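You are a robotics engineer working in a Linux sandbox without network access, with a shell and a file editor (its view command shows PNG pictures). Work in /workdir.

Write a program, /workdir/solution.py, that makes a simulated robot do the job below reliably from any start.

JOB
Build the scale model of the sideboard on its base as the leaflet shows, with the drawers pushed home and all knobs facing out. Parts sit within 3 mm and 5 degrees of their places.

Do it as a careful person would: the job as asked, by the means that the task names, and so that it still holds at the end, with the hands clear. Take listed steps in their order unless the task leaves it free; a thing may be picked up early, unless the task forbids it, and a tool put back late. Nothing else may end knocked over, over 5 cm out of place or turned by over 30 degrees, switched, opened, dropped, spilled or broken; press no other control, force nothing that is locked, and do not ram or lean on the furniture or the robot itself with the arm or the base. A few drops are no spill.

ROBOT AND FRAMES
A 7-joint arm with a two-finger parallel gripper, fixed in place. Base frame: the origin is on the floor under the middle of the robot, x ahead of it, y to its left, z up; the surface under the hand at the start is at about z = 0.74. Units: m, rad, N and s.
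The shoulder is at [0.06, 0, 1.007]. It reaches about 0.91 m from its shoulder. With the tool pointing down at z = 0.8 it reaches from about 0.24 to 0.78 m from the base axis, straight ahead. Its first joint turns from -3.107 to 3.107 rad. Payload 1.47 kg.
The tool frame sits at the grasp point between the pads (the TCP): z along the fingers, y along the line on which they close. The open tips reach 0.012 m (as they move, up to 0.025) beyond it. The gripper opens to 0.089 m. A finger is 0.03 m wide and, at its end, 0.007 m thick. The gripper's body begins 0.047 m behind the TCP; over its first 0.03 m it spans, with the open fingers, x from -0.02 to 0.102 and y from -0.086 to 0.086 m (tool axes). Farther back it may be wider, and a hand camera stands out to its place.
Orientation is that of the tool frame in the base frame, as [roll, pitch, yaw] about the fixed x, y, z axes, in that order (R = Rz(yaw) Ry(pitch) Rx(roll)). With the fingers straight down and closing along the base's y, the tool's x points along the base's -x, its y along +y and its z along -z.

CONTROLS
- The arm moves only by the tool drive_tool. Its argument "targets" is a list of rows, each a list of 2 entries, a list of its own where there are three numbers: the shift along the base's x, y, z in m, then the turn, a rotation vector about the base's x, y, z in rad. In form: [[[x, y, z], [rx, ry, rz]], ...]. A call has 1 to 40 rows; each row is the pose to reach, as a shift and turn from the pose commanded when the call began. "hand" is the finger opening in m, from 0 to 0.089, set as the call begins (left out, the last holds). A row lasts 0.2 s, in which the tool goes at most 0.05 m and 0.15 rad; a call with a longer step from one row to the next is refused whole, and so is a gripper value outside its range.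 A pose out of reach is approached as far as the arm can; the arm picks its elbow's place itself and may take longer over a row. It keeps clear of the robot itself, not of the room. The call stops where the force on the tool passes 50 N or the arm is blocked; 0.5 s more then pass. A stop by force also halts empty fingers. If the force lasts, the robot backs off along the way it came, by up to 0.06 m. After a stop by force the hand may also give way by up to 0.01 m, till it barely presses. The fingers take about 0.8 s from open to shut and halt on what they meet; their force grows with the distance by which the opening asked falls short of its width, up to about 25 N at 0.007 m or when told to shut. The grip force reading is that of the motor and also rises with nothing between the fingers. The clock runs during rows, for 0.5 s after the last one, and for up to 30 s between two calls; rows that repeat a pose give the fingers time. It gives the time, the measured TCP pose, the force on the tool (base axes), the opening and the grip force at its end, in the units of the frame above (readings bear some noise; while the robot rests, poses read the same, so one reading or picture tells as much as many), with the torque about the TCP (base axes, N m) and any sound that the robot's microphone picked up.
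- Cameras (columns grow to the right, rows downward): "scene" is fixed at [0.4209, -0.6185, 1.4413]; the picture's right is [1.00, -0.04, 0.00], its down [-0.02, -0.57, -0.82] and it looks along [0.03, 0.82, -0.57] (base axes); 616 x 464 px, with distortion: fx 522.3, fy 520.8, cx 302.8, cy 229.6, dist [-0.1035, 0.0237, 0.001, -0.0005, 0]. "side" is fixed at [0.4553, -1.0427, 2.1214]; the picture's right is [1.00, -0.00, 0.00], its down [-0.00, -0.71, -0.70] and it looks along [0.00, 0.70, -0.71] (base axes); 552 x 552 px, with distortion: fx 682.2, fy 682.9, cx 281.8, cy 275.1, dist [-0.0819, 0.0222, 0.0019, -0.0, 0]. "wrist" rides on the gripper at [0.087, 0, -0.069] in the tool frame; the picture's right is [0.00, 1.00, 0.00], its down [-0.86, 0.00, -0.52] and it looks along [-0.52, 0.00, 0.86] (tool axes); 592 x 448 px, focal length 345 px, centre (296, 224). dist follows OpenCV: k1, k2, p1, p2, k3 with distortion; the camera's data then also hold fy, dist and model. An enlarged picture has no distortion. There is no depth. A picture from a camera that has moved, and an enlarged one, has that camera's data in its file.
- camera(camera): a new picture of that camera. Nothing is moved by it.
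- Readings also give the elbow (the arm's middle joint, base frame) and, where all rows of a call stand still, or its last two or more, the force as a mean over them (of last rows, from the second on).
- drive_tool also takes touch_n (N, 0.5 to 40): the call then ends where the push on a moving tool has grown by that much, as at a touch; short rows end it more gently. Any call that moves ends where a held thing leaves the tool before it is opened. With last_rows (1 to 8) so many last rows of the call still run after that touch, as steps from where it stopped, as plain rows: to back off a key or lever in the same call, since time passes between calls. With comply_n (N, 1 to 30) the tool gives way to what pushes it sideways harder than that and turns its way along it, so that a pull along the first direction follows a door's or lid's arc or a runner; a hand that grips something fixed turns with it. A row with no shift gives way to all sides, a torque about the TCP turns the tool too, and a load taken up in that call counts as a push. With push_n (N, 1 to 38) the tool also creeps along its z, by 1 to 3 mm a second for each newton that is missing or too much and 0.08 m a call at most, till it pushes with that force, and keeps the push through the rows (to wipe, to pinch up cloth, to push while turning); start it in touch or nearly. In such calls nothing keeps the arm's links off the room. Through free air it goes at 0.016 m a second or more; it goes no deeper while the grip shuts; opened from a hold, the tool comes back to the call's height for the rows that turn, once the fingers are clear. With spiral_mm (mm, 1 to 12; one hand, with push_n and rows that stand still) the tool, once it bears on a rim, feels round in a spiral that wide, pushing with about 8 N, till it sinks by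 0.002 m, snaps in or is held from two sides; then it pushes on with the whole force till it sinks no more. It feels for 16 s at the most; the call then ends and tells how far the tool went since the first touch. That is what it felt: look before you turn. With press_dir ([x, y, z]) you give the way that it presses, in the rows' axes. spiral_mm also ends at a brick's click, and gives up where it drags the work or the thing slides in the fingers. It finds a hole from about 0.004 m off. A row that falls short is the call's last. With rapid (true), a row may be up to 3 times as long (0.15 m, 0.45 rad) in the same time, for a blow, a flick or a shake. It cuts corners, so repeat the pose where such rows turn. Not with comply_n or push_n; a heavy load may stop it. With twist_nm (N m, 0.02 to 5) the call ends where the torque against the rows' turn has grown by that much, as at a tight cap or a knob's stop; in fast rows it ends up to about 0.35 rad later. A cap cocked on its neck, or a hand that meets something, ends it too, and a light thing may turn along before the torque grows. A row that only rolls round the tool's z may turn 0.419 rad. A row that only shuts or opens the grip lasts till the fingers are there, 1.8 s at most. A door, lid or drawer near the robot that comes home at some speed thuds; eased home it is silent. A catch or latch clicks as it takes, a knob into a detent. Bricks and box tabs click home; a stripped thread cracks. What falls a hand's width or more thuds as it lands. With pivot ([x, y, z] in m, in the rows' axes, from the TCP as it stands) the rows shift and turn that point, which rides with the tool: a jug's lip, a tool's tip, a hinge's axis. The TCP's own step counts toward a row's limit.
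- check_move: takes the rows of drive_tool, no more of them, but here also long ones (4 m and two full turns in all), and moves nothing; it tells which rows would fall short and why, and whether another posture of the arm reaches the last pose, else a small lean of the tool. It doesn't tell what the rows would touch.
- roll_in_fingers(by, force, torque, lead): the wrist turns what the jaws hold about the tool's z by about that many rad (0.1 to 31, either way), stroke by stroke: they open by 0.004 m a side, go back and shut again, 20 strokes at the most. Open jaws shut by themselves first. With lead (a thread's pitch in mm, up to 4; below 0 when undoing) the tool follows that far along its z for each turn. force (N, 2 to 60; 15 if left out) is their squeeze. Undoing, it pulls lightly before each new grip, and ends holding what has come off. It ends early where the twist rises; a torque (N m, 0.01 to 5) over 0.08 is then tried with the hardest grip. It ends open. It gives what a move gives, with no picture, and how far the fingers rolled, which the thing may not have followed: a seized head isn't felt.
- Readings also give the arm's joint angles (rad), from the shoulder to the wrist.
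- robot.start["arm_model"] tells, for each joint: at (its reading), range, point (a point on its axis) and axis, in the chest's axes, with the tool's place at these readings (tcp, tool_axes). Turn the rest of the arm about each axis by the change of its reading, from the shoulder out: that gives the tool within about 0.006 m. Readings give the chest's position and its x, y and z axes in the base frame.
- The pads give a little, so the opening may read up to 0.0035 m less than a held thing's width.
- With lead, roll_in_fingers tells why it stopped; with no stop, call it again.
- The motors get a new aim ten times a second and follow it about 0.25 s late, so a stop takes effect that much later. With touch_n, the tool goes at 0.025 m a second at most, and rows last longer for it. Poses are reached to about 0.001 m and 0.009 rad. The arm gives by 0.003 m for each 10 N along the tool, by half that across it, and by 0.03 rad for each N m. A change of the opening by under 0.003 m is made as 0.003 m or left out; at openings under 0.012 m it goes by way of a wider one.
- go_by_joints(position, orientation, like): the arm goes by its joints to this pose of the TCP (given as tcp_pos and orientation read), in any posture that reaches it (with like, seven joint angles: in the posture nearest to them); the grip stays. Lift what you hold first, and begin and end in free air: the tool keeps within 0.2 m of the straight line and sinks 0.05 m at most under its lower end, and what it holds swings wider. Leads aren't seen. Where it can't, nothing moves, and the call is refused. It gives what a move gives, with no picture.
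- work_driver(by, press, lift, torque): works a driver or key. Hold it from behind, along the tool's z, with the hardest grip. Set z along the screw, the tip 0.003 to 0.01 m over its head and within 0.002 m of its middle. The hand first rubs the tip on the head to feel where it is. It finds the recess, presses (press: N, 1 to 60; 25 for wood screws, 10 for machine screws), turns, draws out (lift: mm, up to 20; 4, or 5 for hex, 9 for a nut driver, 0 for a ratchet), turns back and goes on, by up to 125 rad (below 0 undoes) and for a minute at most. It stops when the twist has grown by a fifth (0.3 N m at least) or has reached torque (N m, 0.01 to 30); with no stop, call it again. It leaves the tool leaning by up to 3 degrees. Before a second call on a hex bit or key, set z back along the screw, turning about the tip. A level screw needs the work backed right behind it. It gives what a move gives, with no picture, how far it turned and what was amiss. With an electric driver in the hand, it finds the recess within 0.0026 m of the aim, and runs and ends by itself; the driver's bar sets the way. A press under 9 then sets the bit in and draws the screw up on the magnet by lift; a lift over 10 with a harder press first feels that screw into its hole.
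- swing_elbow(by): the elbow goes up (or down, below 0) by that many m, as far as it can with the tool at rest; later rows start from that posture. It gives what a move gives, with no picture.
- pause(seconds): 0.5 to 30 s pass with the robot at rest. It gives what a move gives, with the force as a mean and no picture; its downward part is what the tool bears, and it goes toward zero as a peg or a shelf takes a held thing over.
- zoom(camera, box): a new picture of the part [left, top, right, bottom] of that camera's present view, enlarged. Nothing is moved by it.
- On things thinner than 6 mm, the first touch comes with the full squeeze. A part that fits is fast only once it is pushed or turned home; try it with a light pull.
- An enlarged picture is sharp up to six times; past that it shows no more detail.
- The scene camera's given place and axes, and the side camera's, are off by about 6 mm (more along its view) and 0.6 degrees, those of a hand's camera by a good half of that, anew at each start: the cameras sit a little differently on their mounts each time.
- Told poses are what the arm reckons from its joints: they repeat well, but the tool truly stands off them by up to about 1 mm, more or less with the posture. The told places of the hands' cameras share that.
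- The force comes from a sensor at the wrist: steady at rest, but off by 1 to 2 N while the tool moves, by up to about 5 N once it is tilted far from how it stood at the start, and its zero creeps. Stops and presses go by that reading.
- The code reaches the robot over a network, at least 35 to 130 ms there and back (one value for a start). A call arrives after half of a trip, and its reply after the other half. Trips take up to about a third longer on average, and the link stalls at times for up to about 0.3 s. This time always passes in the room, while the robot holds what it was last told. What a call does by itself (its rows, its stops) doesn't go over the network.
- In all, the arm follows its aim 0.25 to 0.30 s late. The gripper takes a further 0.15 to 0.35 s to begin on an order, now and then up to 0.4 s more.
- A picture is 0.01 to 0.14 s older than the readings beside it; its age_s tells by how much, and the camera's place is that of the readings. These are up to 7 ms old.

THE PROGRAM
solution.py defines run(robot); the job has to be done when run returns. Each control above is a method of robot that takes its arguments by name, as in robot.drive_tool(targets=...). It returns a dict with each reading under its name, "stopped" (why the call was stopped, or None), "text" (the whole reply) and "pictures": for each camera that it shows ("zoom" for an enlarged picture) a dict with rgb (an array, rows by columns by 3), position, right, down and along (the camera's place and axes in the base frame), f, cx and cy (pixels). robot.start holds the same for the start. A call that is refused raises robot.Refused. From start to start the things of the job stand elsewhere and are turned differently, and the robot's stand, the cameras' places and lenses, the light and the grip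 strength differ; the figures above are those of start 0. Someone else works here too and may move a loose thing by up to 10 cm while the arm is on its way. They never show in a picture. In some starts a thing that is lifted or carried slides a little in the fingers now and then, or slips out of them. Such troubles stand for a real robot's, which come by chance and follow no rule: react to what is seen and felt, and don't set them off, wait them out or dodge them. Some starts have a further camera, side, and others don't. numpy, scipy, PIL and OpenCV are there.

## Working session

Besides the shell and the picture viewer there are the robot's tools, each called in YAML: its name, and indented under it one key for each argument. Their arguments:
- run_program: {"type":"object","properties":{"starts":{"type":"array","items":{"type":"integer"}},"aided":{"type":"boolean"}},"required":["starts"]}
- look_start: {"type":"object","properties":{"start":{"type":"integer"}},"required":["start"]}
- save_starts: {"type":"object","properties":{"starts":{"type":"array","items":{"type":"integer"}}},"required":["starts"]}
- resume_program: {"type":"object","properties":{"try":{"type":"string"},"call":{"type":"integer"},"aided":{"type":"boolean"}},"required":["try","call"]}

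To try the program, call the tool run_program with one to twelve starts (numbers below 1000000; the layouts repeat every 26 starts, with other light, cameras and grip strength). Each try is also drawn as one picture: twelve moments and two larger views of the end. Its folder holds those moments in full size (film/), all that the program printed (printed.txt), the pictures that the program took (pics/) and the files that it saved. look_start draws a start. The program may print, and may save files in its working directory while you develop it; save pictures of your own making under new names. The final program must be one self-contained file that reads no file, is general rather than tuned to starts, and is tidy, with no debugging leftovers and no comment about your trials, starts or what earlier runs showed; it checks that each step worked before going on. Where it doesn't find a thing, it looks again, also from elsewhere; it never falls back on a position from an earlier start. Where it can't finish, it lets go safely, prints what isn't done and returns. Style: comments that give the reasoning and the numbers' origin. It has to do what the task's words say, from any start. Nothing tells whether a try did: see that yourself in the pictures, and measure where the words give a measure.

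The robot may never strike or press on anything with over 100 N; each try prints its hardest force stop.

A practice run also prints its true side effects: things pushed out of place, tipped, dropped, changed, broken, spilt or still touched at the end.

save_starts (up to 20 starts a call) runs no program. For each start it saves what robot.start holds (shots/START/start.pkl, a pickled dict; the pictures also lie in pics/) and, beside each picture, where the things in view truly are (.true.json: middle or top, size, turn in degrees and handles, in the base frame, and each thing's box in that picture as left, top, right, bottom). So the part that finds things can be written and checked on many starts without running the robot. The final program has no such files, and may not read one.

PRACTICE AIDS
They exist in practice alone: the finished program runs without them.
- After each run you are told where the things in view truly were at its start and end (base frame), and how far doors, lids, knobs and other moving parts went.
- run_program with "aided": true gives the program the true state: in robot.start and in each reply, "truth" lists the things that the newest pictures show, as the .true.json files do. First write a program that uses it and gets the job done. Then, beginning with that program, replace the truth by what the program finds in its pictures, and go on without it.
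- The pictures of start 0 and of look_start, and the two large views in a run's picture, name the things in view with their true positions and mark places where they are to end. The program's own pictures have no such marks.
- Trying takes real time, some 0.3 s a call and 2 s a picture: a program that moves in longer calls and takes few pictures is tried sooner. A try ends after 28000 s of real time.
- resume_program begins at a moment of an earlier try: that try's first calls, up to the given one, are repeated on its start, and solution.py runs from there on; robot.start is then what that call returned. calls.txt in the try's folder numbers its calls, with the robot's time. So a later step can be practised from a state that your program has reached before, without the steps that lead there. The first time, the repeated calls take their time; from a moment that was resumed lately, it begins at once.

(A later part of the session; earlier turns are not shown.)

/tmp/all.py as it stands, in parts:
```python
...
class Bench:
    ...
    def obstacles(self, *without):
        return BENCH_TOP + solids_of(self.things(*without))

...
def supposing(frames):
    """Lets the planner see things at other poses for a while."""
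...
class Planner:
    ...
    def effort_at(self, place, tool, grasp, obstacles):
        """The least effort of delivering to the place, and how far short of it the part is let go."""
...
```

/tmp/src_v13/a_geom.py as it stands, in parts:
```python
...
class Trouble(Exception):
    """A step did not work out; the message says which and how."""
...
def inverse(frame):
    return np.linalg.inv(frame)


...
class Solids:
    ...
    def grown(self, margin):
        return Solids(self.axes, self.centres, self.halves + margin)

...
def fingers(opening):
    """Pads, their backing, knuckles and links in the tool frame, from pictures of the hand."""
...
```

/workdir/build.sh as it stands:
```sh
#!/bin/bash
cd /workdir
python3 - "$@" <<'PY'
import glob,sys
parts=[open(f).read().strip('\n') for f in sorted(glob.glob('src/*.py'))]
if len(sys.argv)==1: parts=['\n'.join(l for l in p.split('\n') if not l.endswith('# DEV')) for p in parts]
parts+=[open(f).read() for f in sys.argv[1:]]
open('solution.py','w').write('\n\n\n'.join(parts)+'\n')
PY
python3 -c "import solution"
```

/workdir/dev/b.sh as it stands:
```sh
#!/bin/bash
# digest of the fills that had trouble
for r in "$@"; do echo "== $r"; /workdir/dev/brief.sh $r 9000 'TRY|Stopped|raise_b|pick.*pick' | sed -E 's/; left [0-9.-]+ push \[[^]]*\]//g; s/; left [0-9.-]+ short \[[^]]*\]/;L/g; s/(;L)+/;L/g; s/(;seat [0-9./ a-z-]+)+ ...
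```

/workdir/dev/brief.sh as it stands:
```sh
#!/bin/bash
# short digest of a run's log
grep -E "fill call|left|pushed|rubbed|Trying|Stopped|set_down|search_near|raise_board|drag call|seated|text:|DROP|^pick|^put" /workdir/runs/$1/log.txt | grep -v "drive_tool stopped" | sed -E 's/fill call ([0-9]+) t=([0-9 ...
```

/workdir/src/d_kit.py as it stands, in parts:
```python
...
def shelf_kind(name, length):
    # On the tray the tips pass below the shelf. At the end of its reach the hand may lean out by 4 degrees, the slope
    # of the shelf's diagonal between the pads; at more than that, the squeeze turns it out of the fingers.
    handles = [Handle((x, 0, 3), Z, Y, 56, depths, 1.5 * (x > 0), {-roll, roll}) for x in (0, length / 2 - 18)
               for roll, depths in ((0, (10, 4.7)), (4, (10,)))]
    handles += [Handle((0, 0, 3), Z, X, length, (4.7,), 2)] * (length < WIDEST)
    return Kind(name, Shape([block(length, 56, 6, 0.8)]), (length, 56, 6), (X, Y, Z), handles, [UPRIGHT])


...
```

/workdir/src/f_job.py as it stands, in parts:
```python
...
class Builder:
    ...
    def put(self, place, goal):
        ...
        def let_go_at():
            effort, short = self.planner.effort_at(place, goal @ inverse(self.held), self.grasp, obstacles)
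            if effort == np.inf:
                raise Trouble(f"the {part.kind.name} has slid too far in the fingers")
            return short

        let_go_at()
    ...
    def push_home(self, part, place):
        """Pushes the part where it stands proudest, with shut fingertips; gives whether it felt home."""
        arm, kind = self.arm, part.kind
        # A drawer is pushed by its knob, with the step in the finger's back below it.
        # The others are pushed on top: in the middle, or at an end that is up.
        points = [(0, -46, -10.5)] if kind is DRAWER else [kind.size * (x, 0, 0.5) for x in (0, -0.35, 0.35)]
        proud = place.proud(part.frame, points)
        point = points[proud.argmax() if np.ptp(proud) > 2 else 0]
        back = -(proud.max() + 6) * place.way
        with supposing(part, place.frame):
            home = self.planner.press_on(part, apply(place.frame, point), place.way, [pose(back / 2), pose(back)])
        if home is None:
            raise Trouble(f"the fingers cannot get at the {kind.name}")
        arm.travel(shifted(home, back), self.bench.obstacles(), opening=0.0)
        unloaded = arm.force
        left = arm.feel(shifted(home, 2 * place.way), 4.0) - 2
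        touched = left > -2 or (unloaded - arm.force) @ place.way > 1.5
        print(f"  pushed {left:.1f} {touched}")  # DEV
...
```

```bash
cd /workdir; for s in 1005 1011 1015 43 1031; do echo == $s; grep -E "^(pick|SAY)|look_in_hand (locate)" runs/061_start$s/log.txt | awk '/SAY narrow shelf \(0/{print; exit} {print}' | cut -c1-170 | head -14; done
```

```text
== 1005
pick call 55 t=137 cpu=45: narrow shelf at (340.8 703.4 760.9 | -0.9 -0.2 -26.4) tilt 1 cost 3.50 w 61 d 5 tool [ 68. 759. 785.  -5.  -3. -29.]
    #97 look_in_hand locate NARROW_SHELF pics [30, 31, 32] score 0.86 shown 100 d=(0.0 -1.1 0.7 | 0.4 -0.0 -0.0)
SAY    trouble the narrow shelf has slid too far in the fingers
SAY    now (62.0 46.3 20.7 | -0.1 0.1 -0.5)
pick call 97 t=230 cpu=74: narrow shelf at (340.7 702.6 760.5 | -0.0 0.0 -26.8) tilt 0 cost 3.50 w 61 d 5 tool [ 68. 758. 784.  -5.  -3. -30.]
    #108 look_in_hand locate NARROW_SHELF pics [47, 48, 49] score 0.86 shown 93 d=(0.0 -1.7 0.6 | -1.0 0.3 0.3)
SAY    trouble the narrow shelf has slid too far in the fingers
SAY    now (62.2 44.4 20.7 | -0.1 0.1 -0.2)
pick call 139 t=322 cpu=100: narrow shelf at (340.0 701.9 760.6 | -0.0 0.1 -26.4) tilt 0 cost 3.50 w 61 d 5 tool [ 68. 757. 785.  -5.  -2. -30.]
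    #120 look_in_hand locate NARROW_SHELF pics [64, 65, 66] score 0.82 shown 94 d=(-0.2 -1.7 0.3 | -1.3 0.2 0.3)
    #127 look_in_hand locate NARROW_SHELF pics [67, 68, 69] score 0.87 shown 89 d=(-0.1 -0.1 -0.2 | 0.8 -0.1 -0.1)
    #134 look_in_hand locate NARROW_SHELF pics [70, 71, 72] score 0.85 shown 90 d=(0.1 0.1 0.4 | 0.7 -0.1 -0.0)
    #141 look_in_hand locate NARROW_SHELF pics [73, 74, 75] score 0.87 shown 89 d=(0.4 0.1 0.7 | 1.2 -0.1 0.0)
SAY    trouble the narrow shelf has slid too far in the fingers
== 1011
pick call 57 t=141 cpu=45: narrow shelf at (326.7 701.9 761.2 | 0.2 -0.2 -51.2) tilt 0 cost 3.50 w 61 d 5 tool [ 69. 752. 785. 150. -15. -26.]
    #98 look_in_hand locate NARROW_SHELF pics [30, 31, 32] score 0.80 shown 82 d=(-0.0 -0.2 0.5 | -0.5 -0.0 0.3)
    #103 look_in_hand locate NARROW_SHELF pics [33, 34, 35] score 0.81 shown 77 d=(0.1 -0.3 0.1 | -0.1 0.2 0.3)
    #108 look_in_hand locate NARROW_SHELF pics [36, 37, 38] score 0.71 shown 76 d=(0.2 1.2 -0.3 | -0.0 0.3 -0.1)
    #114 look_in_hand locate NARROW_SHELF pics [39, 40, 41] score 0.81 shown 77 d=(-0.1 0.0 -0.0 | 0.1 -0.1 -0.0)
pick call 87 t=171 cpu=46: narrow shelf at (327.6 703.8 761.3 | 0.2 -0.1 -51.5) tilt 0 cost 3.50 w 61 d 5 tool [ 69. 754. 785. 149. -15. -26.]
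    #121 look_in_hand locate NARROW_SHELF pics [43, 44, 45] score 0.81 shown 79 d=(0.0 -1.5 0.5 | -0.4 0.0 0.1)
    #126 look_in_hand locate NARROW_SHELF pics [46, 47, 48] score 0.79 shown 80 d=(0.0 -0.1 0.0 | -0.0 0.1 0.1)
pick call 109 t=197 cpu=47: narrow shelf at (328.5 706.3 761.4 | 0.2 -0.0 -51.5) tilt 0 cost 3.50 w 61 d 5 tool [ 69. 756. 785. 149. -15. -26.]
    #133 look_in_hand locate NARROW_SHELF pics [50, 51, 52] score 0.75 shown 81 d=(0.1 -0.3 0.0 | -0.1 0.0 0.1)
    #138 look_in_hand locate NARROW_SHELF pics [53, 54, 55] score 0.77 shown 81 d=(0.0 0.0 0.0 | -0.0 0.0 0.0)
SAY narrow shelf (0, 30, 61, 4.7, 3) ooo
== 1015
pick call 55 t=132 cpu=46: narrow shelf at (300.6 715.4 761.1 | 0.2 -0.2 -38.6) tilt 0 cost 3.50 w 61 d 5 tool [ 71. 756. 785. -20. -10. -28.]
    #100 look_in_hand locate NARROW_SHELF pics [30, 31, 32] score 0.83 shown 122 d=(0.1 -0.8 0.1 | -0.7 0.2 -0.3)
    #108 look_in_hand locate NARROW_SHELF pics [33, 34, 35] score 0.74 shown 124 d=(-0.3 -0.1 -0.9 | -3.3 -0.0 0.6)
    #116 look_in_hand locate NARROW_SHELF pics [36, 37, 38] score 0.83 shown 117 d=(-0.0 0.0 0.0 | 0.1 0.1 0.1)
    #124 look_in_hand locate NARROW_SHELF pics [39, 40, 41] score 0.82 shown 118 d=(0.0 0.0 0.1 | 0.1 -0.1 0.0)
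pick call 85 t=162 cpu=48: narrow shelf at (300.6 715.6 761.4 | 0.0 -0.1 -38.3) tilt 0 cost 3.50 w 61 d 5 tool [ 71. 756. 785. -20. -10. -28.]
    #133 look_in_hand locate NARROW_SHELF pics [43, 44, 45] score 0.82 shown 123 d=(-0.3 -0.1 1.7 | 0.2 -0.4 0.8)
SAY    trouble the narrow shelf has slid too far in the fingers
SAY    now (61.9 46.5 20.8 | 1.6 -179.9 -0.2)
pick call 127 t=252 cpu=79: narrow shelf at (299.4 715.5 760.4 | 58.3 170.3 0.6) tilt 180 cost 3.50 w 61 d 5 tool [ 71. 755. 784. -19. -10. -29.]
    #146 look_in_hand locate NARROW_SHELF pics [60, 61, 62] score 0.53 shown 110 d=(0.3 -0.2 2.7 | 0.0 0.3 -0.5)
    #147 look_in_hand locate NARROW_SHELF pics [60, 61, 62] score 0.54 shown 114 d=(-0.4 0.0 1.2 | -2.3 7.4 -0.1)
    #148 look_in_hand locate NARROW_SHELF pics [60, 61, 62] score 0.53 shown 110 d=(0.3 -0.2 2.7 | 0.0 0.3 -0.5)
    #149 look_in_hand locate NARROW_SHELF pics [60, 61, 62] score 0.28 shown 138 d=(-0.8 3.8 28.1 | -33.8 -0.2 2.4)
== 43
pick call 54 t=132 cpu=49: narrow shelf at (340.5 702.3 760.1 | 0.5 0.3 -26.6) tilt 1 cost 3.50 w 61 d 5 tool [ 68. 757. 784.  -5.  -2. -30.]
    #97 look_in_hand locate NARROW_SHELF pics [30, 31, 32] score 0.93 shown 115 d=(0.4 -1.3 0.7 | -1.7 0.1 0.6)
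SAY    trouble the narrow shelf has slid too far in the fingers
SAY    now (61.8 47.0 20.8 | 0.0 -0.1 0.3)
pick call 96 t=224 cpu=79: narrow shelf at (339.7 701.9 760.4 | 0.2 -0.2 -26.1) tilt 0 cost 3.50 w 61 d 5 tool [ 68. 757. 784.  -4.  -2. -30.]
    #110 look_in_hand locate NARROW_SHELF pics [47, 48, 49] score 0.78 shown 118 d=(0.3 0.2 0.1 | 0.2 -0.1 -0.2)
    #119 look_in_hand locate NARROW_SHELF pics [50, 51, 52] score 0.87 shown 108 d=(-0.4 0.1 1.1 | -1.6 -0.0 0.2)
SAY    trouble the narrow shelf has slid too far in the fingers
SAY    now (62.1 47.2 20.7 | 0.1 -0.0 0.4)
pick call 142 t=314 cpu=108: narrow shelf at (340.0 702.3 760.7 | 0.0 -0.1 -26.5) tilt 0 cost 3.50 w 61 d 5 tool [ 68. 757. 785.  -5.  -3. -30.]
    #132 look_in_hand locate NARROW_SHELF pics [67, 68, 69] score 0.66 shown 116 d=(-0.0 -0.9 -0.9 | 0.1 0.1 0.1)
    #133 look_in_hand locate NARROW_SHELF pics [67, 68, 69] score 0.65 shown 117 d=(-0.1 -0.9 -0.9 | -1.0 0.6 0.1)
    #134 look_in_hand locate NARROW_SHELF pics [67, 68, 69] score 0.66 shown 116 d=(-0.0 -0.9 -0.9 | 0.1 0.1 0.1)
    #135 look_in_hand locate NARROW_SHELF pics [67, 68, 69] score 0.65 shown 117 d=(-0.1 -0.9 -0.9 | -1.0 0.6 0.1)
== 1031
pick call 54 t=132 cpu=46: narrow shelf at (342.0 705.1 761.1 | 0.4 0.2 -26.4) tilt 0 cost 3.50 w 61 d 5 tool [ 68. 760. 785.  -5.  -2. -30.]
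    #97 look_in_hand locate NARROW_SHELF pics [30, 31, 32] score 0.87 shown 111 d=(0.3 -0.8 0.5 | -0.8 0.4 0.0)
    #103 look_in_hand locate NARROW_SHELF pics [33, 34, 35] score 0.70 shown 104 d=(-0.2 0.1 0.1 | -0.1 0.0 -0.2)
    #104 look_in_hand locate NARROW_SHELF pics [33, 34, 35] score 0.73 shown 106 d=(-0.3 -0.0 -0.8 | -0.6 1.6 -0.4)
    #105 look_in_hand locate NARROW_SHELF pics [33, 34, 35] score 0.68 shown 105 d=(-0.0 -0.8 0.4 | -2.0 0.1 -0.0)
    #106 look_in_hand locate NARROW_SHELF pics [33, 34, 35] score 0.72 shown 106 d=(-0.2 -0.8 -0.1 | -2.5 1.3 -0.2)
    #112 look_in_hand locate NARROW_SHELF pics [36, 37, 38] score 0.73 shown 107 d=(-0.3 -0.0 -0.3 | -2.2 -0.0 -0.0)
    #118 look_in_hand locate NARROW_SHELF pics [39, 40, 41] score 0.65 shown 107 d=(0.3 -0.0 0.4 | 2.0 0.1 0.1)
    #119 look_in_hand locate NARROW_SHELF pics [39, 40, 41] score 0.72 shown 105 d=(0.2 -0.1 -0.4 | 1.2 1.6 -0.1)
    #120 look_in_hand locate NARROW_SHELF pics [39, 40, 41] score 0.70 shown 105 d=(0.1 -0.7 0.9 | -1.2 -0.1 -0.1)
    #121 look_in_hand locate NARROW_SHELF pics [39, 40, 41] score 0.72 shown 105 d=(-0.0 -0.9 -0.1 | -1.7 1.8 -0.3)
pick call 84 t=163 cpu=48: narrow shelf at (342.6 704.9 761.2 | 0.2 0.2 -26.3) tilt 0 cost 3.50 w 61 d 5 tool [ 68. 760. 785.  -5.  -2. -30.]
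    #127 look_in_hand locate NARROW_SHELF pics [43, 44, 45] score 0.69 shown 109 d=(0.1 -0.4 0.9 | -1.0 -0.0 0.0)
    #128 look_in_hand locate NARROW_SHELF pics [43, 44, 45] score 0.70 shown 110 d=(0.3 -0.6 0.3 | -1.5 0.7 -0.2)
```

```bash
cd /workdir; grep -n "supposing" src/*.py; sed -n 110,118p /tmp/src_v13/d_kit.py; cat > /tmp/e.py <<'E'
from dev.ed import *
sub(F,'with supposing(part, place.frame):','with supposing({part: place.frame}):')
sub(F,'''            effort, short = self.planner.effort_at(place, goal @ inverse(self.held), self.grasp, obstacles)
            if effort == np.inf:
                raise Trouble(f"the {part.kind.name} has slid too far in the fingers")
            return short
''','''            # The plan may have had no room to spare. 1.5 mm less does no harm, since the way in is felt.
            for around in (obstacles, obstacles.grown(-1.5)):
                effort, short = self.planner.effort_at(place, goal @ inverse(self.held), self.grasp, around)
                if effort < np.inf:
                    return short
            raise Trouble(f"the {part.kind.name} has slid too far in the fingers")
''')
sub(D,'''    # On the tray the tips pass below the shelf. At the end of its reach the hand may lean out by 4 degrees, the slope
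    # of the shelf's diagonal between the pads; at more than that, the squeeze turns it out of the fingers.
''','''    # On the tray the tips pass below the shelf. At the end of its reach the hand may lean out by up to 7 degrees,
    # about the slope of the shelf's diagonal between the pads; at more, the squeeze turns it out of the fingers.
''')
sub(D,'((0, (10, 4.7)), (4, (10,)))','((0, (10, 4.7)), (4, (10,)), (7, (9,)))')
E
PYTHONPATH=. python3 /tmp/e.py; grep -n "def grown" -A4 src/a_geom.py; time dev/py -m dev.t_shelf3 plain
```

```text
src/f_job.py:72:def supposing(frames):
src/f_job.py:161:        with supposing({part: frame}):
src/f_job.py:241:                with supposing({thing: change @ thing.frame for thing in load}):
src/f_job.py:294:                    with supposing({part: drag.short}):
src/f_job.py:673:        with supposing(part, place.frame):

def shelf_kind(name, length):
    # On the tray the tips pass below the shelf. At the end of its reach the hand can lean out by 10 degrees: then the
    # inner finger nearly meets the tray's floor, 20 mm down, and the outer one is still too deep to ride over the edge.
    handles = [Handle((x, 0, 3), Z, Y, 56, depths, 1.5 * (x > 0), {-roll, roll}) for x in (0, length / 2 - 18)
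               for roll, depths in ((0, (10, 4.7)), (4, (10,)), (7, (9,)), (10, (8,)))]
    handles += [Handle((0, 0, 3), Z, X, length, (4.7,), 2)] * (length < WIDEST)
    return Kind(name, Shape([block(length, 56, 6, 0.8)]), (length, 56, 6), (X, Y, Z), handles, [UPRIGHT])

126:    def grown(self, margin):
127-        return Solids(self.axes, self.centres, self.halves + margin)
128-
129-    def corners(self):
130-        signs = np.array(list(itertools.product((-1, 1), repeat=3)))
L17 w: PULL 38 | place w56 r4 p8 d12 c1.6 (2s)
L17 n: stage w61 r0 p18 d5 c4.9 | place w56 r0 p0 d10 c0.0 (0s)
L19 w: place w56 r0 p30 d10 c2.5 (0s)
L19 n: place w56 r0 p8 d10 c0.4 (0s)
L20 w: place w56 r0 p18 d10 c1.3 (0s)
L20 n: place w56 r0 p0 d10 c0.0 (0s)
L21 w: place w56 r4 p0 d12 c1.0 (0s)
L21 n: place w56 r7 p0 d12 c1.8 (0s)
L22 w: place w56 r7 p18 d12 c3.3 (0s)
L22 n: place w56 r0 p18 d10 c0.9 (0s)
L23 w: stage w56 r3 p45 d12 c5.0 | place w56 r0 p8 d10 c0.6 (0s)
L23 n: place w56 r0 p18 d10 c1.2 (0s)
L24 w: stage w56 r3 p45 d12 c5.5 | place w56 r0 p18 d10 c0.9 (0s)
L24 n: place w56 r0 p18 d10 c1.2 (0s)
L10 w: place w56 r7 p18 d12 c3.5 (0s)
L10 n: place w56 r0 p18 d10 c0.9 (0s)
L15 w: place w56 r0 p18 d10 c1.1 (0s)
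L15 n: place w56 r0 p0 d10 c0.0 (0s)
L1 w: stage w56 r3 p45 d12 c5.1 | place w56 r0 p0 d10 c0.2 (0s)
L1 n: place w56 r7 p8 d12 c2.2 (0s)
L25 w: place w56 r0 p18 d10 c0.9 (0s)
L25 n: place w56 r0 p0 d10 c0.0 (0s)
L3 w: place w56 r0 p0 d10 c0.0 (0s)
L3 n: place w56 r0 p0 d10 c0.0 (0s)
real	0m2.760s
user	0m3.888s
sys	0m0.056s
```

```bash
cd /workdir; nproc; sed -n 1,60p dev/t_plan2.py | cut -c1-200
```

```text
2
from dev.state import *
from dev.dropview import drops
import multiprocessing as mp
def chain(b,part):
    pl=Planner(b.arm.joints,b); out=[]
    place=next(q for q in (p.at(b.base.frame) for st in STEPS for p in st if p.kind is part.kind) if not any(o.seated and distance(o.frame,q.frame)<3 for o in b.parts))
    for it in range(8):
        t=time.process_time(); s=pl.next_step([part],place); dt=time.process_time()-t
        if s is None: out.append(f'NONE {dt:.0f}s'); break
        if isinstance(s,Drag): out.append(f'drag {distance(s.end,part.frame):.0f}/{angle_between(s.end,part.frame):.0f} {dt:.0f}s'); part.frame=s.end; part.frame=toppled(part); continue
        lean=lambda f:np.degrees(np.arccos(min(1,-(f@s.grasp.tool)[2,2])))
        txt='SCOOP%.0f '%angle_between(s.raising.frame,part.frame) if s.raising else ''
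        txt+=f'w{s.grasp.width:.0f} d{s.grasp.depth:.0f} c{s.grasp.cost:.1f} {lean(s.raising.frame if s.raising else part.frame):.0f}>{lean(s.goal):.0f} {dt:.0f}s'
        if s.place is place: out.append('place '+txt); break
        out.append(('stage ' if abs(s.goal[2,2])>0.9 else 'ledge ' if s.place.holder and s.place.slack>9 else 'turned ' if s.place.holder else 'lying ')+txt); part.frame=s.goal
    return ' | '.join(out)
def setup(job):
    (run,k),res=job
    R=pickle.load(open(f'runs/{run}/rec.pkl','rb')); D=drops(run); d=D[k]; b=bench_from(d['state'],R); part=b.parts[d['part']]
    if res is not None:
        first=bench_from(D[0]['state'],R)
        for p,q in zip(b.parts,first.parts): p.frame=q.frame
        part.frame=res[2]
        for place in [p for st in STEPS for p in st]:
            if place.kind is part.kind: break
            p=next(p for p in b.parts if p.kind is place.kind and not p.seated); p.frame,p.seated=place.at(b.base.frame).frame,True
    return b,part
def one(job):
    (run,k),res=job; b,part=setup(job)
    return f"{run[-2:]}.{k} {part.kind.name} tilt {np.degrees(np.arccos(abs(part.frame[2,2]))):.0f}: "+chain(b,part)
def jobs(): return pickle.load(open('dev/found.pkl','rb'))+[(('017_start10',3),None)]
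if __name__=='__main__':
    with mp.Pool(2) as p:
        for o in p.imap(one,jobs(),1):
            if 'c0.0' not in o or '|' in o: print(o)
```

```bash
cd /workdir; ./build.sh dev/hook.py
```

```text
(no output)
```

run_program:
  starts: [2000,2003,2012,2019,2024,2025,2045,2029]

```text
start 2000: the program ran to its end; ended at 985 s after 664 calls; force stops 0; side effects: none; picture: runs/062_start2000/film.png
truly, at the start (base frame, m): model end middle [0.408, 0.542, 0.8], turned -95.0 degrees; model divider middle [0.412, 0.587, 0.8], turned -95.0 degrees; model divider middle [0.404, 0.496, 0.8], turned -95.0 degrees; model divider middle [0.395, 0.404, 0.8], turned -95.0 degrees; model end middle [0.4, 0.449, 0.8], turned 85.0 degrees; wide model shelf middle [0.568, 0.566, 0.761], turned -90.0 degrees; wide model backboard middle [0.654, -0.141, 0.793], turned -88.0 degrees; narrow model shelf middle [0.567, 0.457, 0.761], turned -90.0 degrees; narrow model backboard middle [0.578, -0.144, 0.793], turned -88.0 degrees; narrow model shelf middle [0.663, 0.456, 0.761], turned -90.0 degrees; narrow model backboard middle [0.616, -0.142, 0.793], turned -88.0 degrees; wide model shelf middle [0.664, 0.565, 0.761], turned -90.0 degrees; wide model backboard middle [0.692, -0.139, 0.793], turned -88.0 degrees; model drawer middle [0.358, -0.255, 0.76], turned -64.0 degrees; model drawer middle [0.48, -0.294, 0.76], turned 99.0 degrees; model drawer middle [0.628, -0.321, 0.76], turned 57.0 degrees
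truly, at the end (base frame, m): model end middle [0.535, 0.322, 0.817], turned -90.0 degrees; model divider middle [0.535, 0.222, 0.817], turned -90.0 degrees; model divider middle [0.535, 0.15, 0.817], turned -90.0 degrees; model divider middle [0.535, 0.078, 0.817], turned -90.0 degrees; model end middle [0.536, -0.022, 0.817], turned 90.0 degrees; wide model shelf middle [0.535, 0.274, 0.817], turned 90.0 degrees; wide model backboard middle [0.57, 0.273, 0.817], turned -90.0 degrees; narrow model shelf middle [0.536, 0.187, 0.817], turned -90.0 degrees; narrow model backboard middle [0.571, 0.186, 0.817], turned -90.0 degrees; narrow model shelf middle [0.536, 0.115, 0.817], turned -90.0 degrees; narrow model backboard middle [0.571, 0.114, 0.817], turned -90.0 degrees; wide model shelf middle [0.536, 0.028, 0.817], turned -90.0 degrees; wide model backboard middle [0.57, 0.027, 0.817], turned -90.0 degrees; model drawer middle [0.527, 0.186, 0.84], turned -90.0 degrees; model drawer middle [0.527, 0.186, 0.792], turned -90.0 degrees; model drawer middle [0.527, 0.114, 0.792], turned -90.0 degrees
The sideboard is built.
end t=985 cpu=95

start 2003: the program ran to its end; ended at 1014 s after 696 calls; force stops 0; side effects: none; picture: runs/062_start2003/film.png
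truly, at the start (base frame, m): model end middle [0.015, 0.581, 0.8], turned -41.0 degrees; model divider middle [-0.02, 0.611, 0.8], turned -41.0 degrees; model divider middle [0.05, 0.55, 0.8], turned -41.0 degrees; model divider middle [0.119, 0.49, 0.8], turned -41.0 degrees; model end middle [0.085, 0.52, 0.8], turned 139.0 degrees; wide model shelf middle [0.156, 0.706, 0.761], turned -39.0 degrees; wide model backboard middle [0.637, 0.251, 0.793], turned -37.0 degrees; narrow model shelf middle [0.241, 0.638, 0.761], turned -39.0 degrees; narrow model backboard middle [0.591, 0.19, 0.793], turned -37.0 degrees; narrow model shelf middle [0.301, 0.713, 0.761], turned -39.0 degrees; narrow model backboard middle [0.614, 0.22, 0.793], turned -37.0 degrees; wide model shelf middle [0.216, 0.781, 0.761], turned -39.0 degrees; wide model backboard middle [0.659, 0.281, 0.793], turned -37.0 degrees; model drawer middle [0.684, 0.084, 0.76], turned 51.0 degrees; model drawer middle [0.74, 0.34, 0.76], turned -37.0 degrees; model drawer middle [0.844, 0.137, 0.76], turned -44.0 degrees
truly, at the end (base frame, m): model end middle [0.292, 0.536, 0.817], turned -45.0 degrees; model divider middle [0.465, 0.363, 0.817], turned 135.0 degrees; model divider middle [0.414, 0.414, 0.817], turned -45.0 degrees; model divider middle [0.363, 0.465, 0.817], turned -45.0 degrees; model end middle [0.536, 0.292, 0.817], turned 135.0 degrees; wide model shelf middle [0.328, 0.501, 0.817], turned -45.0 degrees; wide model backboard middle [0.352, 0.526, 0.817], turned -45.0 degrees; narrow model shelf middle [0.389, 0.44, 0.817], turned -45.0 degrees; narrow model backboard middle [0.414, 0.464, 0.817], turned -45.0 degrees; narrow model shelf middle [0.44, 0.389, 0.817], turned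 -45.0 degrees; narrow model backboard middle [0.464, 0.413, 0.817], turned -45.0 degrees; wide model shelf middle [0.501, 0.327, 0.817], turned -45.0 degrees; wide model backboard middle [0.526, 0.352, 0.817], turned -45.0 degrees; model drawer middle [0.383, 0.434, 0.792], turned -45.0 degrees; model drawer middle [0.434, 0.383, 0.792], turned -45.0 degrees; model drawer middle [0.383, 0.433, 0.84], turned -45.0 degrees
The sideboard is built.
end t=1014 cpu=92

start 2012: the program ran to its end; ended at 985 s after 679 calls; force stops 0; side effects: none; picture: runs/062_start2012/film.png
truly, at the start (base frame, m): model end middle [0.043, 0.585, 0.8], turned -61.0 degrees; model divider middle [0.021, 0.625, 0.8], turned -61.0 degrees; model divider middle [0.065, 0.545, 0.8], turned -61.0 degrees; model divider middle [0.11, 0.464, 0.8], turned -61.0 degrees; model end middle [0.088, 0.504, 0.8], turned 119.0 degrees; wide model shelf middle [0.118, 0.705, 0.761], turned -41.0 degrees; wide model backboard middle [0.613, 0.155, 0.793], turned -56.0 degrees; narrow model shelf middle [0.2, 0.633, 0.761], turned -41.0 degrees; narrow model backboard middle [0.55, 0.112, 0.793], turned -56.0 degrees; narrow model shelf middle [0.263, 0.705, 0.761], turned -41.0 degrees; narrow model backboard middle [0.582, 0.133, 0.793], turned -56.0 degrees; wide model shelf middle [0.181, 0.777, 0.761], turned -41.0 degrees; wide model backboard middle [0.644, 0.176, 0.793], turned -56.0 degrees; model drawer middle [0.698, -0.002, 0.76], turned 132.0 degrees; model drawer middle [0.79, 0.084, 0.76], turned 44.0 degrees; model drawer middle [0.801, 0.342, 0.76], turned -92.0 degrees
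truly, at the end (base frame, m): model end middle [0.292, 0.536, 0.817], turned -45.0 degrees; model divider middle [0.363, 0.465, 0.817], turned -45.0 degrees; model divider middle [0.414, 0.414, 0.817], turned -45.0 degrees; model divider middle [0.465, 0.363, 0.817], turned -45.0 degrees; model end middle [0.535, 0.293, 0.817], turned 135.0 degrees; wide model shelf middle [0.327, 0.501, 0.817], turned -45.0 degrees; wide model backboard middle [0.526, 0.352, 0.817], turned 135.0 degrees; narrow model shelf middle [0.388, 0.44, 0.817], turned -45.0 degrees; narrow model backboard middle [0.464, 0.413, 0.817], turned 135.0 degrees; narrow model shelf middle [0.439, 0.389, 0.817], turned -45.0 degrees; narrow model backboard middle [0.413, 0.465, 0.817], turned 135.0 degrees; wide model shelf middle [0.501, 0.328, 0.817], turned -45.0 degrees; wide model backboard middle [0.352, 0.526, 0.817], turned 135.0 degrees; model drawer middle [0.383, 0.434, 0.792], turned -45.0 degrees; model drawer middle [0.433, 0.383, 0.792], turned -45.0 degrees; model drawer middle [0.383, 0.434, 0.84], turned -45.0 degrees
The sideboard is built.
end t=985 cpu=87

start 2019: the program ran to its end; ended at 902 s after 600 calls; force stops 0; side effects: none; picture: runs/062_start2019/film.png
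truly, at the start (base frame, m): model end middle [0.028, 0.549, 0.8], turned -56.0 degrees; model divider middle [0.003, 0.587, 0.8], turned -56.0 degrees; model divider middle [0.054, 0.511, 0.8], turned -56.0 degrees; model divider middle [0.106, 0.434, 0.8], turned -56.0 degrees; model end middle [0.08, 0.472, 0.8], turned 124.0 degrees; wide model shelf middle [0.201, 0.667, 0.761], turned -26.0 degrees; wide model backboard middle [0.619, 0.095, 0.793], turned -58.0 degrees; narrow model shelf middle [0.298, 0.618, 0.761], turned -26.0 degrees; narrow model backboard middle [0.555, 0.054, 0.793], turned -58.0 degrees; narrow model shelf middle [0.341, 0.704, 0.761], turned -26.0 degrees; narrow model backboard middle [0.587, 0.074, 0.793], turned -58.0 degrees; wide model shelf middle [0.243, 0.753, 0.761], turned -26.0 degrees; wide model backboard middle [0.651, 0.115, 0.793], turned -58.0 degrees; model drawer middle [0.694, -0.09, 0.76], turned -66.0 degrees; model drawer middle [0.747, 0.162, 0.76], turned 36.0 degrees; model drawer middle [0.839, 0.059, 0.76], turned 55.0 degrees
truly, at the end (base frame, m): model end middle [0.292, 0.465, 0.817], turned -45.0 degrees; model divider middle [0.363, 0.394, 0.817], turned -45.0 degrees; model divider middle [0.414, 0.343, 0.817], turned -45.0 degrees; model divider middle [0.465, 0.292, 0.817], turned -45.0 degrees; model end middle [0.536, 0.222, 0.817], turned 135.0 degrees; wide model shelf middle [0.327, 0.43, 0.817], turned -45.0 degrees; wide model backboard middle [0.526, 0.281, 0.817], turned 135.0 degrees; narrow model shelf middle [0.389, 0.369, 0.817], turned -45.0 degrees; narrow model backboard middle [0.464, 0.343, 0.817], turned 135.0 degrees; narrow model shelf middle [0.44, 0.318, 0.817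], turned -45.0 degrees; narrow model backboard middle [0.414, 0.394, 0.817], turned 135.0 degrees; wide model shelf middle [0.501, 0.256, 0.817], turned -45.0 degrees; wide model backboard middle [0.352, 0.455, 0.817], turned 135.0 degrees; model drawer middle [0.383, 0.363, 0.792], turned -45.0 degrees; model drawer middle [0.434, 0.312, 0.792], turned -45.0 degrees; model drawer middle [0.383, 0.363, 0.84], turned -45.0 degrees
The sideboard is built.
end t=902 cpu=83

start 2024: the program ran to its end; ended at 931 s after 634 calls; force stops 0; side effects: none; picture: runs/062_start2024/film.png
truly, at the start (base frame, m): model end middle [0.045, 0.591, 0.8], turned -35.0 degrees; model divider middle [0.008, 0.616, 0.8], turned -35.0 degrees; model divider middle [0.084, 0.564, 0.8], turned -35.0 degrees; model divider middle [0.159, 0.512, 0.8], turned -35.0 degrees; model end middle [0.122, 0.538, 0.8], turned 145.0 degrees; wide model shelf middle [0.18, 0.693, 0.761], turned -45.0 degrees; wide model backboard middle [0.615, 0.145, 0.793], turned -28.0 degrees; narrow model shelf middle [0.256, 0.615, 0.761], turned -45.0 degrees; narrow model backboard middle [0.579, 0.078, 0.793], turned -28.0 degrees; narrow model shelf middle [0.325, 0.683, 0.761], turned -45.0 degrees; narrow model backboard middle [0.597, 0.111, 0.793], turned -28.0 degrees; wide model shelf middle [0.248, 0.76, 0.761], turned -45.0 degrees; wide model backboard middle [0.633, 0.178, 0.793], turned -28.0 degrees; model drawer middle [0.685, -0.138, 0.76], turned 52.0 degrees; model drawer middle [0.718, -0.021, 0.76], turned -48.0 degrees; model drawer middle [0.851, 0.127, 0.76], turned -126.0 degrees
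truly, at the end (base frame, m): model end middle [0.327, 0.5, 0.817], turned -45.0 degrees; model divider middle [0.5, 0.328, 0.817], turned -45.0 degrees; model divider middle [0.449, 0.379, 0.817], turned -45.0 degrees; model divider middle [0.398, 0.429, 0.817], turned -45.0 degrees; model end middle [0.571, 0.257, 0.817], turned 135.0 degrees; wide model shelf middle [0.363, 0.465, 0.817], turned -45.0 degrees; wide model backboard middle [0.387, 0.491, 0.817], turned -45.0 degrees; narrow model shelf middle [0.424, 0.404, 0.817], turned -45.0 degrees; narrow model backboard middle [0.448, 0.429, 0.817], turned -45.0 degrees; narrow model shelf middle [0.475, 0.353, 0.817], turned -45.0 degrees; narrow model backboard middle [0.499, 0.378, 0.817], turned -45.0 degrees; wide model shelf middle [0.537, 0.291, 0.817], turned -45.0 degrees; wide model backboard middle [0.561, 0.317, 0.817], turned -45.0 degrees; model drawer middle [0.469, 0.347, 0.792], turned -45.0 degrees; model drawer middle [0.418, 0.398, 0.792], turned -45.0 degrees; model drawer middle [0.418, 0.398, 0.84], turned -45.0 degrees
The sideboard is built.
end t=932 cpu=91

start 2025: the program ran to its end; ended at 928 s after 640 calls; force stops 0; side effects: none; picture: runs/062_start2025/film.png
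truly, at the start (base frame, m): model end middle [0.066, 0.609, 0.8], turned -39.0 degrees; model divider middle [0.031, 0.638, 0.8], turned -39.0 degrees; model divider middle [0.102, 0.58, 0.8], turned -39.0 degrees; model divider middle [0.174, 0.523, 0.8], turned -39.0 degrees; model end middle [0.139, 0.551, 0.8], turned 141.0 degrees; wide model shelf middle [0.182, 0.726, 0.761], turned -51.0 degrees; wide model backboard middle [0.649, 0.261, 0.793], turned -45.0 degrees; narrow model shelf middle [0.251, 0.641, 0.761], turned -51.0 degrees; narrow model backboard middle [0.596, 0.207, 0.793], turned -45.0 degrees; narrow model shelf middle [0.325, 0.701, 0.761], turned -51.0 degrees; narrow model backboard middle [0.622, 0.234, 0.793], turned -45.0 degrees; wide model shelf middle [0.257, 0.786, 0.761], turned -51.0 degrees; wide model backboard middle [0.676, 0.288, 0.793], turned -45.0 degrees; model drawer middle [0.694, 0.079, 0.76], turned -49.0 degrees; model drawer middle [0.744, 0.172, 0.76], turned 47.0 degrees; model drawer middle [0.777, 0.317, 0.76], turned 72.0 degrees
truly, at the end (base frame, m): model end middle [0.328, 0.571, 0.817], turned -45.0 degrees; model divider middle [0.5, 0.398, 0.817], turned -45.0 degrees; model divider middle [0.449, 0.449, 0.817], turned -45.0 degrees; model divider middle [0.398, 0.5, 0.817], turned -45.0 degrees; model end middle [0.571, 0.328, 0.817], turned 135.0 degrees; wide model shelf middle [0.363, 0.536, 0.817], turned 135.0 degrees; wide model backboard middle [0.387, 0.561, 0.817], turned -45.0 degrees; narrow model shelf middle [0.424, 0.475, 0.817], turned -45.0 degrees; narrow model backboard middle [0.449, 0.5, 0.817], turned -45.0 degrees; narrow model shelf middle [0.475, 0.424, 0.817],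 turned -45.0 degrees; narrow model backboard middle [0.5, 0.449, 0.817], turned -45.0 degrees; wide model shelf middle [0.536, 0.362, 0.817], turned -45.0 degrees; wide model backboard middle [0.561, 0.387, 0.817], turned -45.0 degrees; model drawer middle [0.418, 0.469, 0.792], turned -45.0 degrees; model drawer middle [0.468, 0.418, 0.792], turned -45.0 degrees; model drawer middle [0.418, 0.469, 0.84], turned -45.0 degrees
The sideboard is built.
end t=928 cpu=86

start 2045: the program ran to its end; ended at 1253 s after 914 calls; force stops 0; side effects: none; picture: runs/062_start2045/film.png
truly, at the start (base frame, m): model end middle [0.028, 0.549, 0.8], turned -56.0 degrees; model divider middle [0.003, 0.587, 0.8], turned -56.0 degrees; model divider middle [0.054, 0.511, 0.8], turned -56.0 degrees; model divider middle [0.106, 0.434, 0.8], turned -56.0 degrees; model end middle [0.08, 0.472, 0.8], turned 124.0 degrees; wide model shelf middle [0.201, 0.667, 0.761], turned -26.0 degrees; wide model backboard middle [0.619, 0.095, 0.793], turned -58.0 degrees; narrow model shelf middle [0.298, 0.618, 0.761], turned -26.0 degrees; narrow model backboard middle [0.555, 0.054, 0.793], turned -58.0 degrees; narrow model shelf middle [0.341, 0.704, 0.761], turned -26.0 degrees; narrow model backboard middle [0.587, 0.074, 0.793], turned -58.0 degrees; wide model shelf middle [0.243, 0.753, 0.761], turned -26.0 degrees; wide model backboard middle [0.651, 0.115, 0.793], turned -58.0 degrees; model drawer middle [0.694, -0.09, 0.76], turned -66.0 degrees; model drawer middle [0.747, 0.162, 0.76], turned 36.0 degrees; model drawer middle [0.839, 0.059, 0.76], turned 55.0 degrees
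truly, at the end (base frame, m): model end middle [0.292, 0.465, 0.817], turned -45.0 degrees; model divider middle [0.363, 0.394, 0.817], turned -45.0 degrees; model divider middle [0.414, 0.343, 0.817], turned -45.0 degrees; model divider middle [0.465, 0.292, 0.817], turned -45.0 degrees; model end middle [0.535, 0.222, 0.817], turned 135.0 degrees; wide model shelf middle [0.327, 0.43, 0.817], turned -45.0 degrees; wide model backboard middle [0.525, 0.281, 0.817], turned 135.0 degrees; narrow model shelf middle [0.389, 0.369, 0.817], turned -45.0 degrees; narrow model backboard middle [0.464, 0.343, 0.817], turned 135.0 degrees; narrow model shelf middle [0.439, 0.318, 0.817], turned -45.0 degrees; narrow model backboard middle [0.413, 0.394, 0.817], turned 135.0 degrees; wide model shelf middle [0.501, 0.256, 0.817], turned -45.0 degrees; wide model backboard middle [0.351, 0.455, 0.817], turned 135.0 degrees; model drawer middle [0.383, 0.363, 0.792], turned -45.0 degrees; model drawer middle [0.433, 0.312, 0.792], turned -45.0 degrees; model drawer middle [0.382, 0.363, 0.84], turned -45.0 degrees
The sideboard is built.
end t=1253 cpu=115

start 2029: the program ran to its end; ended at 914 s after 650 calls; force stops 0; side effects: none; picture: runs/062_start2029/film.png
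truly, at the start (base frame, m): model end middle [0.015, 0.581, 0.8], turned -41.0 degrees; model divider middle [-0.02, 0.611, 0.8], turned -41.0 degrees; model divider middle [0.05, 0.55, 0.8], turned -41.0 degrees; model divider middle [0.119, 0.49, 0.8], turned -41.0 degrees; model end middle [0.085, 0.52, 0.8], turned 139.0 degrees; wide model shelf middle [0.156, 0.706, 0.761], turned -39.0 degrees; wide model backboard middle [0.637, 0.251, 0.793], turned -37.0 degrees; narrow model shelf middle [0.241, 0.638, 0.761], turned -39.0 degrees; narrow model backboard middle [0.591, 0.19, 0.793], turned -37.0 degrees; narrow model shelf middle [0.301, 0.713, 0.761], turned -39.0 degrees; narrow model backboard middle [0.614, 0.22, 0.793], turned -37.0 degrees; wide model shelf middle [0.216, 0.781, 0.761], turned -39.0 degrees; wide model backboard middle [0.659, 0.281, 0.793], turned -37.0 degrees; model drawer middle [0.684, 0.084, 0.76], turned 51.0 degrees; model drawer middle [0.74, 0.34, 0.76], turned -37.0 degrees; model drawer middle [0.844, 0.137, 0.76], turned -44.0 degrees
truly, at the end (base frame, m): model end middle [0.292, 0.536, 0.817], turned -45.0 degrees; model divider middle [0.465, 0.363, 0.817], turned 135.0 degrees; model divider middle [0.414, 0.414, 0.817], turned -45.0 degrees; model divider middle [0.363, 0.465, 0.817], turned -45.0 degrees; model end middle [0.536, 0.292, 0.817], turned 135.0 degrees; wide model shelf middle [0.327, 0.501, 0.817], turned -45.0 degrees; wide model backboard middle [0.352, 0.526, 0.817], turned -45.0 degrees; narrow model shelf middle [0.389, 0.44, 0.817], turned -45.0 degrees; narrow model backboard middle [0.413, 0.465, 0.817], turned -45.0 degrees; narrow model shelf middle [0.44, 0.389, 0.817], turned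 -45.0 degrees; narrow model backboard middle [0.464, 0.413, 0.817], turned -45.0 degrees; wide model shelf middle [0.501, 0.327, 0.817], turned -45.0 degrees; wide model backboard middle [0.525, 0.352, 0.817], turned -45.0 degrees; model drawer middle [0.383, 0.434, 0.792], turned -45.0 degrees; model drawer middle [0.434, 0.383, 0.792], turned -45.0 degrees; model drawer middle [0.382, 0.434, 0.84], turned -45.0 degrees
The sideboard is built.
end t=914 cpu=93
```

```bash
cd /workdir; W=400 dev/b.sh 062; cp -r src /tmp/src_v14; dev/py /tmp/endm.py 062 0 8 v/e1.png; cat /tmp/endm.py
```

```text
== 062
import sys, glob, os
from PIL import Image, ImageDraw
run = sys.argv[1]
dirs = sorted(glob.glob(f'runs/{run}_start*'), key=lambda d: int(d.split('start')[1]))
sel = dirs[int(sys.argv[2]):int(sys.argv[3])]
W, H = 500, 378
cols = 4
rows = (len(sel) * 2 + cols - 1) // cols
im = Image.new('RGB', (W * cols, H * rows))
k = 0
for d in sel:
    w = sorted(glob.glob(d + '/pics/*_wrist.png'), key=lambda f: int(os.path.basename(f).split('_')[0]))
    last = sorted(glob.glob(d + '/film/*.png'))[-1]
    for f in (w[-1], last):
        a = Image.open(f).convert('RGB')
        if 'film' in f:
            a = a.crop((100, 40, 540, 372))
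        a = a.resize((W, H), Image.LANCZOS)
        ImageDraw.Draw(a).text((4, 4), d.split('/')[1] + ' ' + os.path.basename(f), fill=(255, 255, 0))
        im.paste(a, ((k % cols) * W, (k // cols) * H)); k += 1
im.save(sys.argv[4])grep: /workdir/runs/062/log.txt: No such file or directory
```

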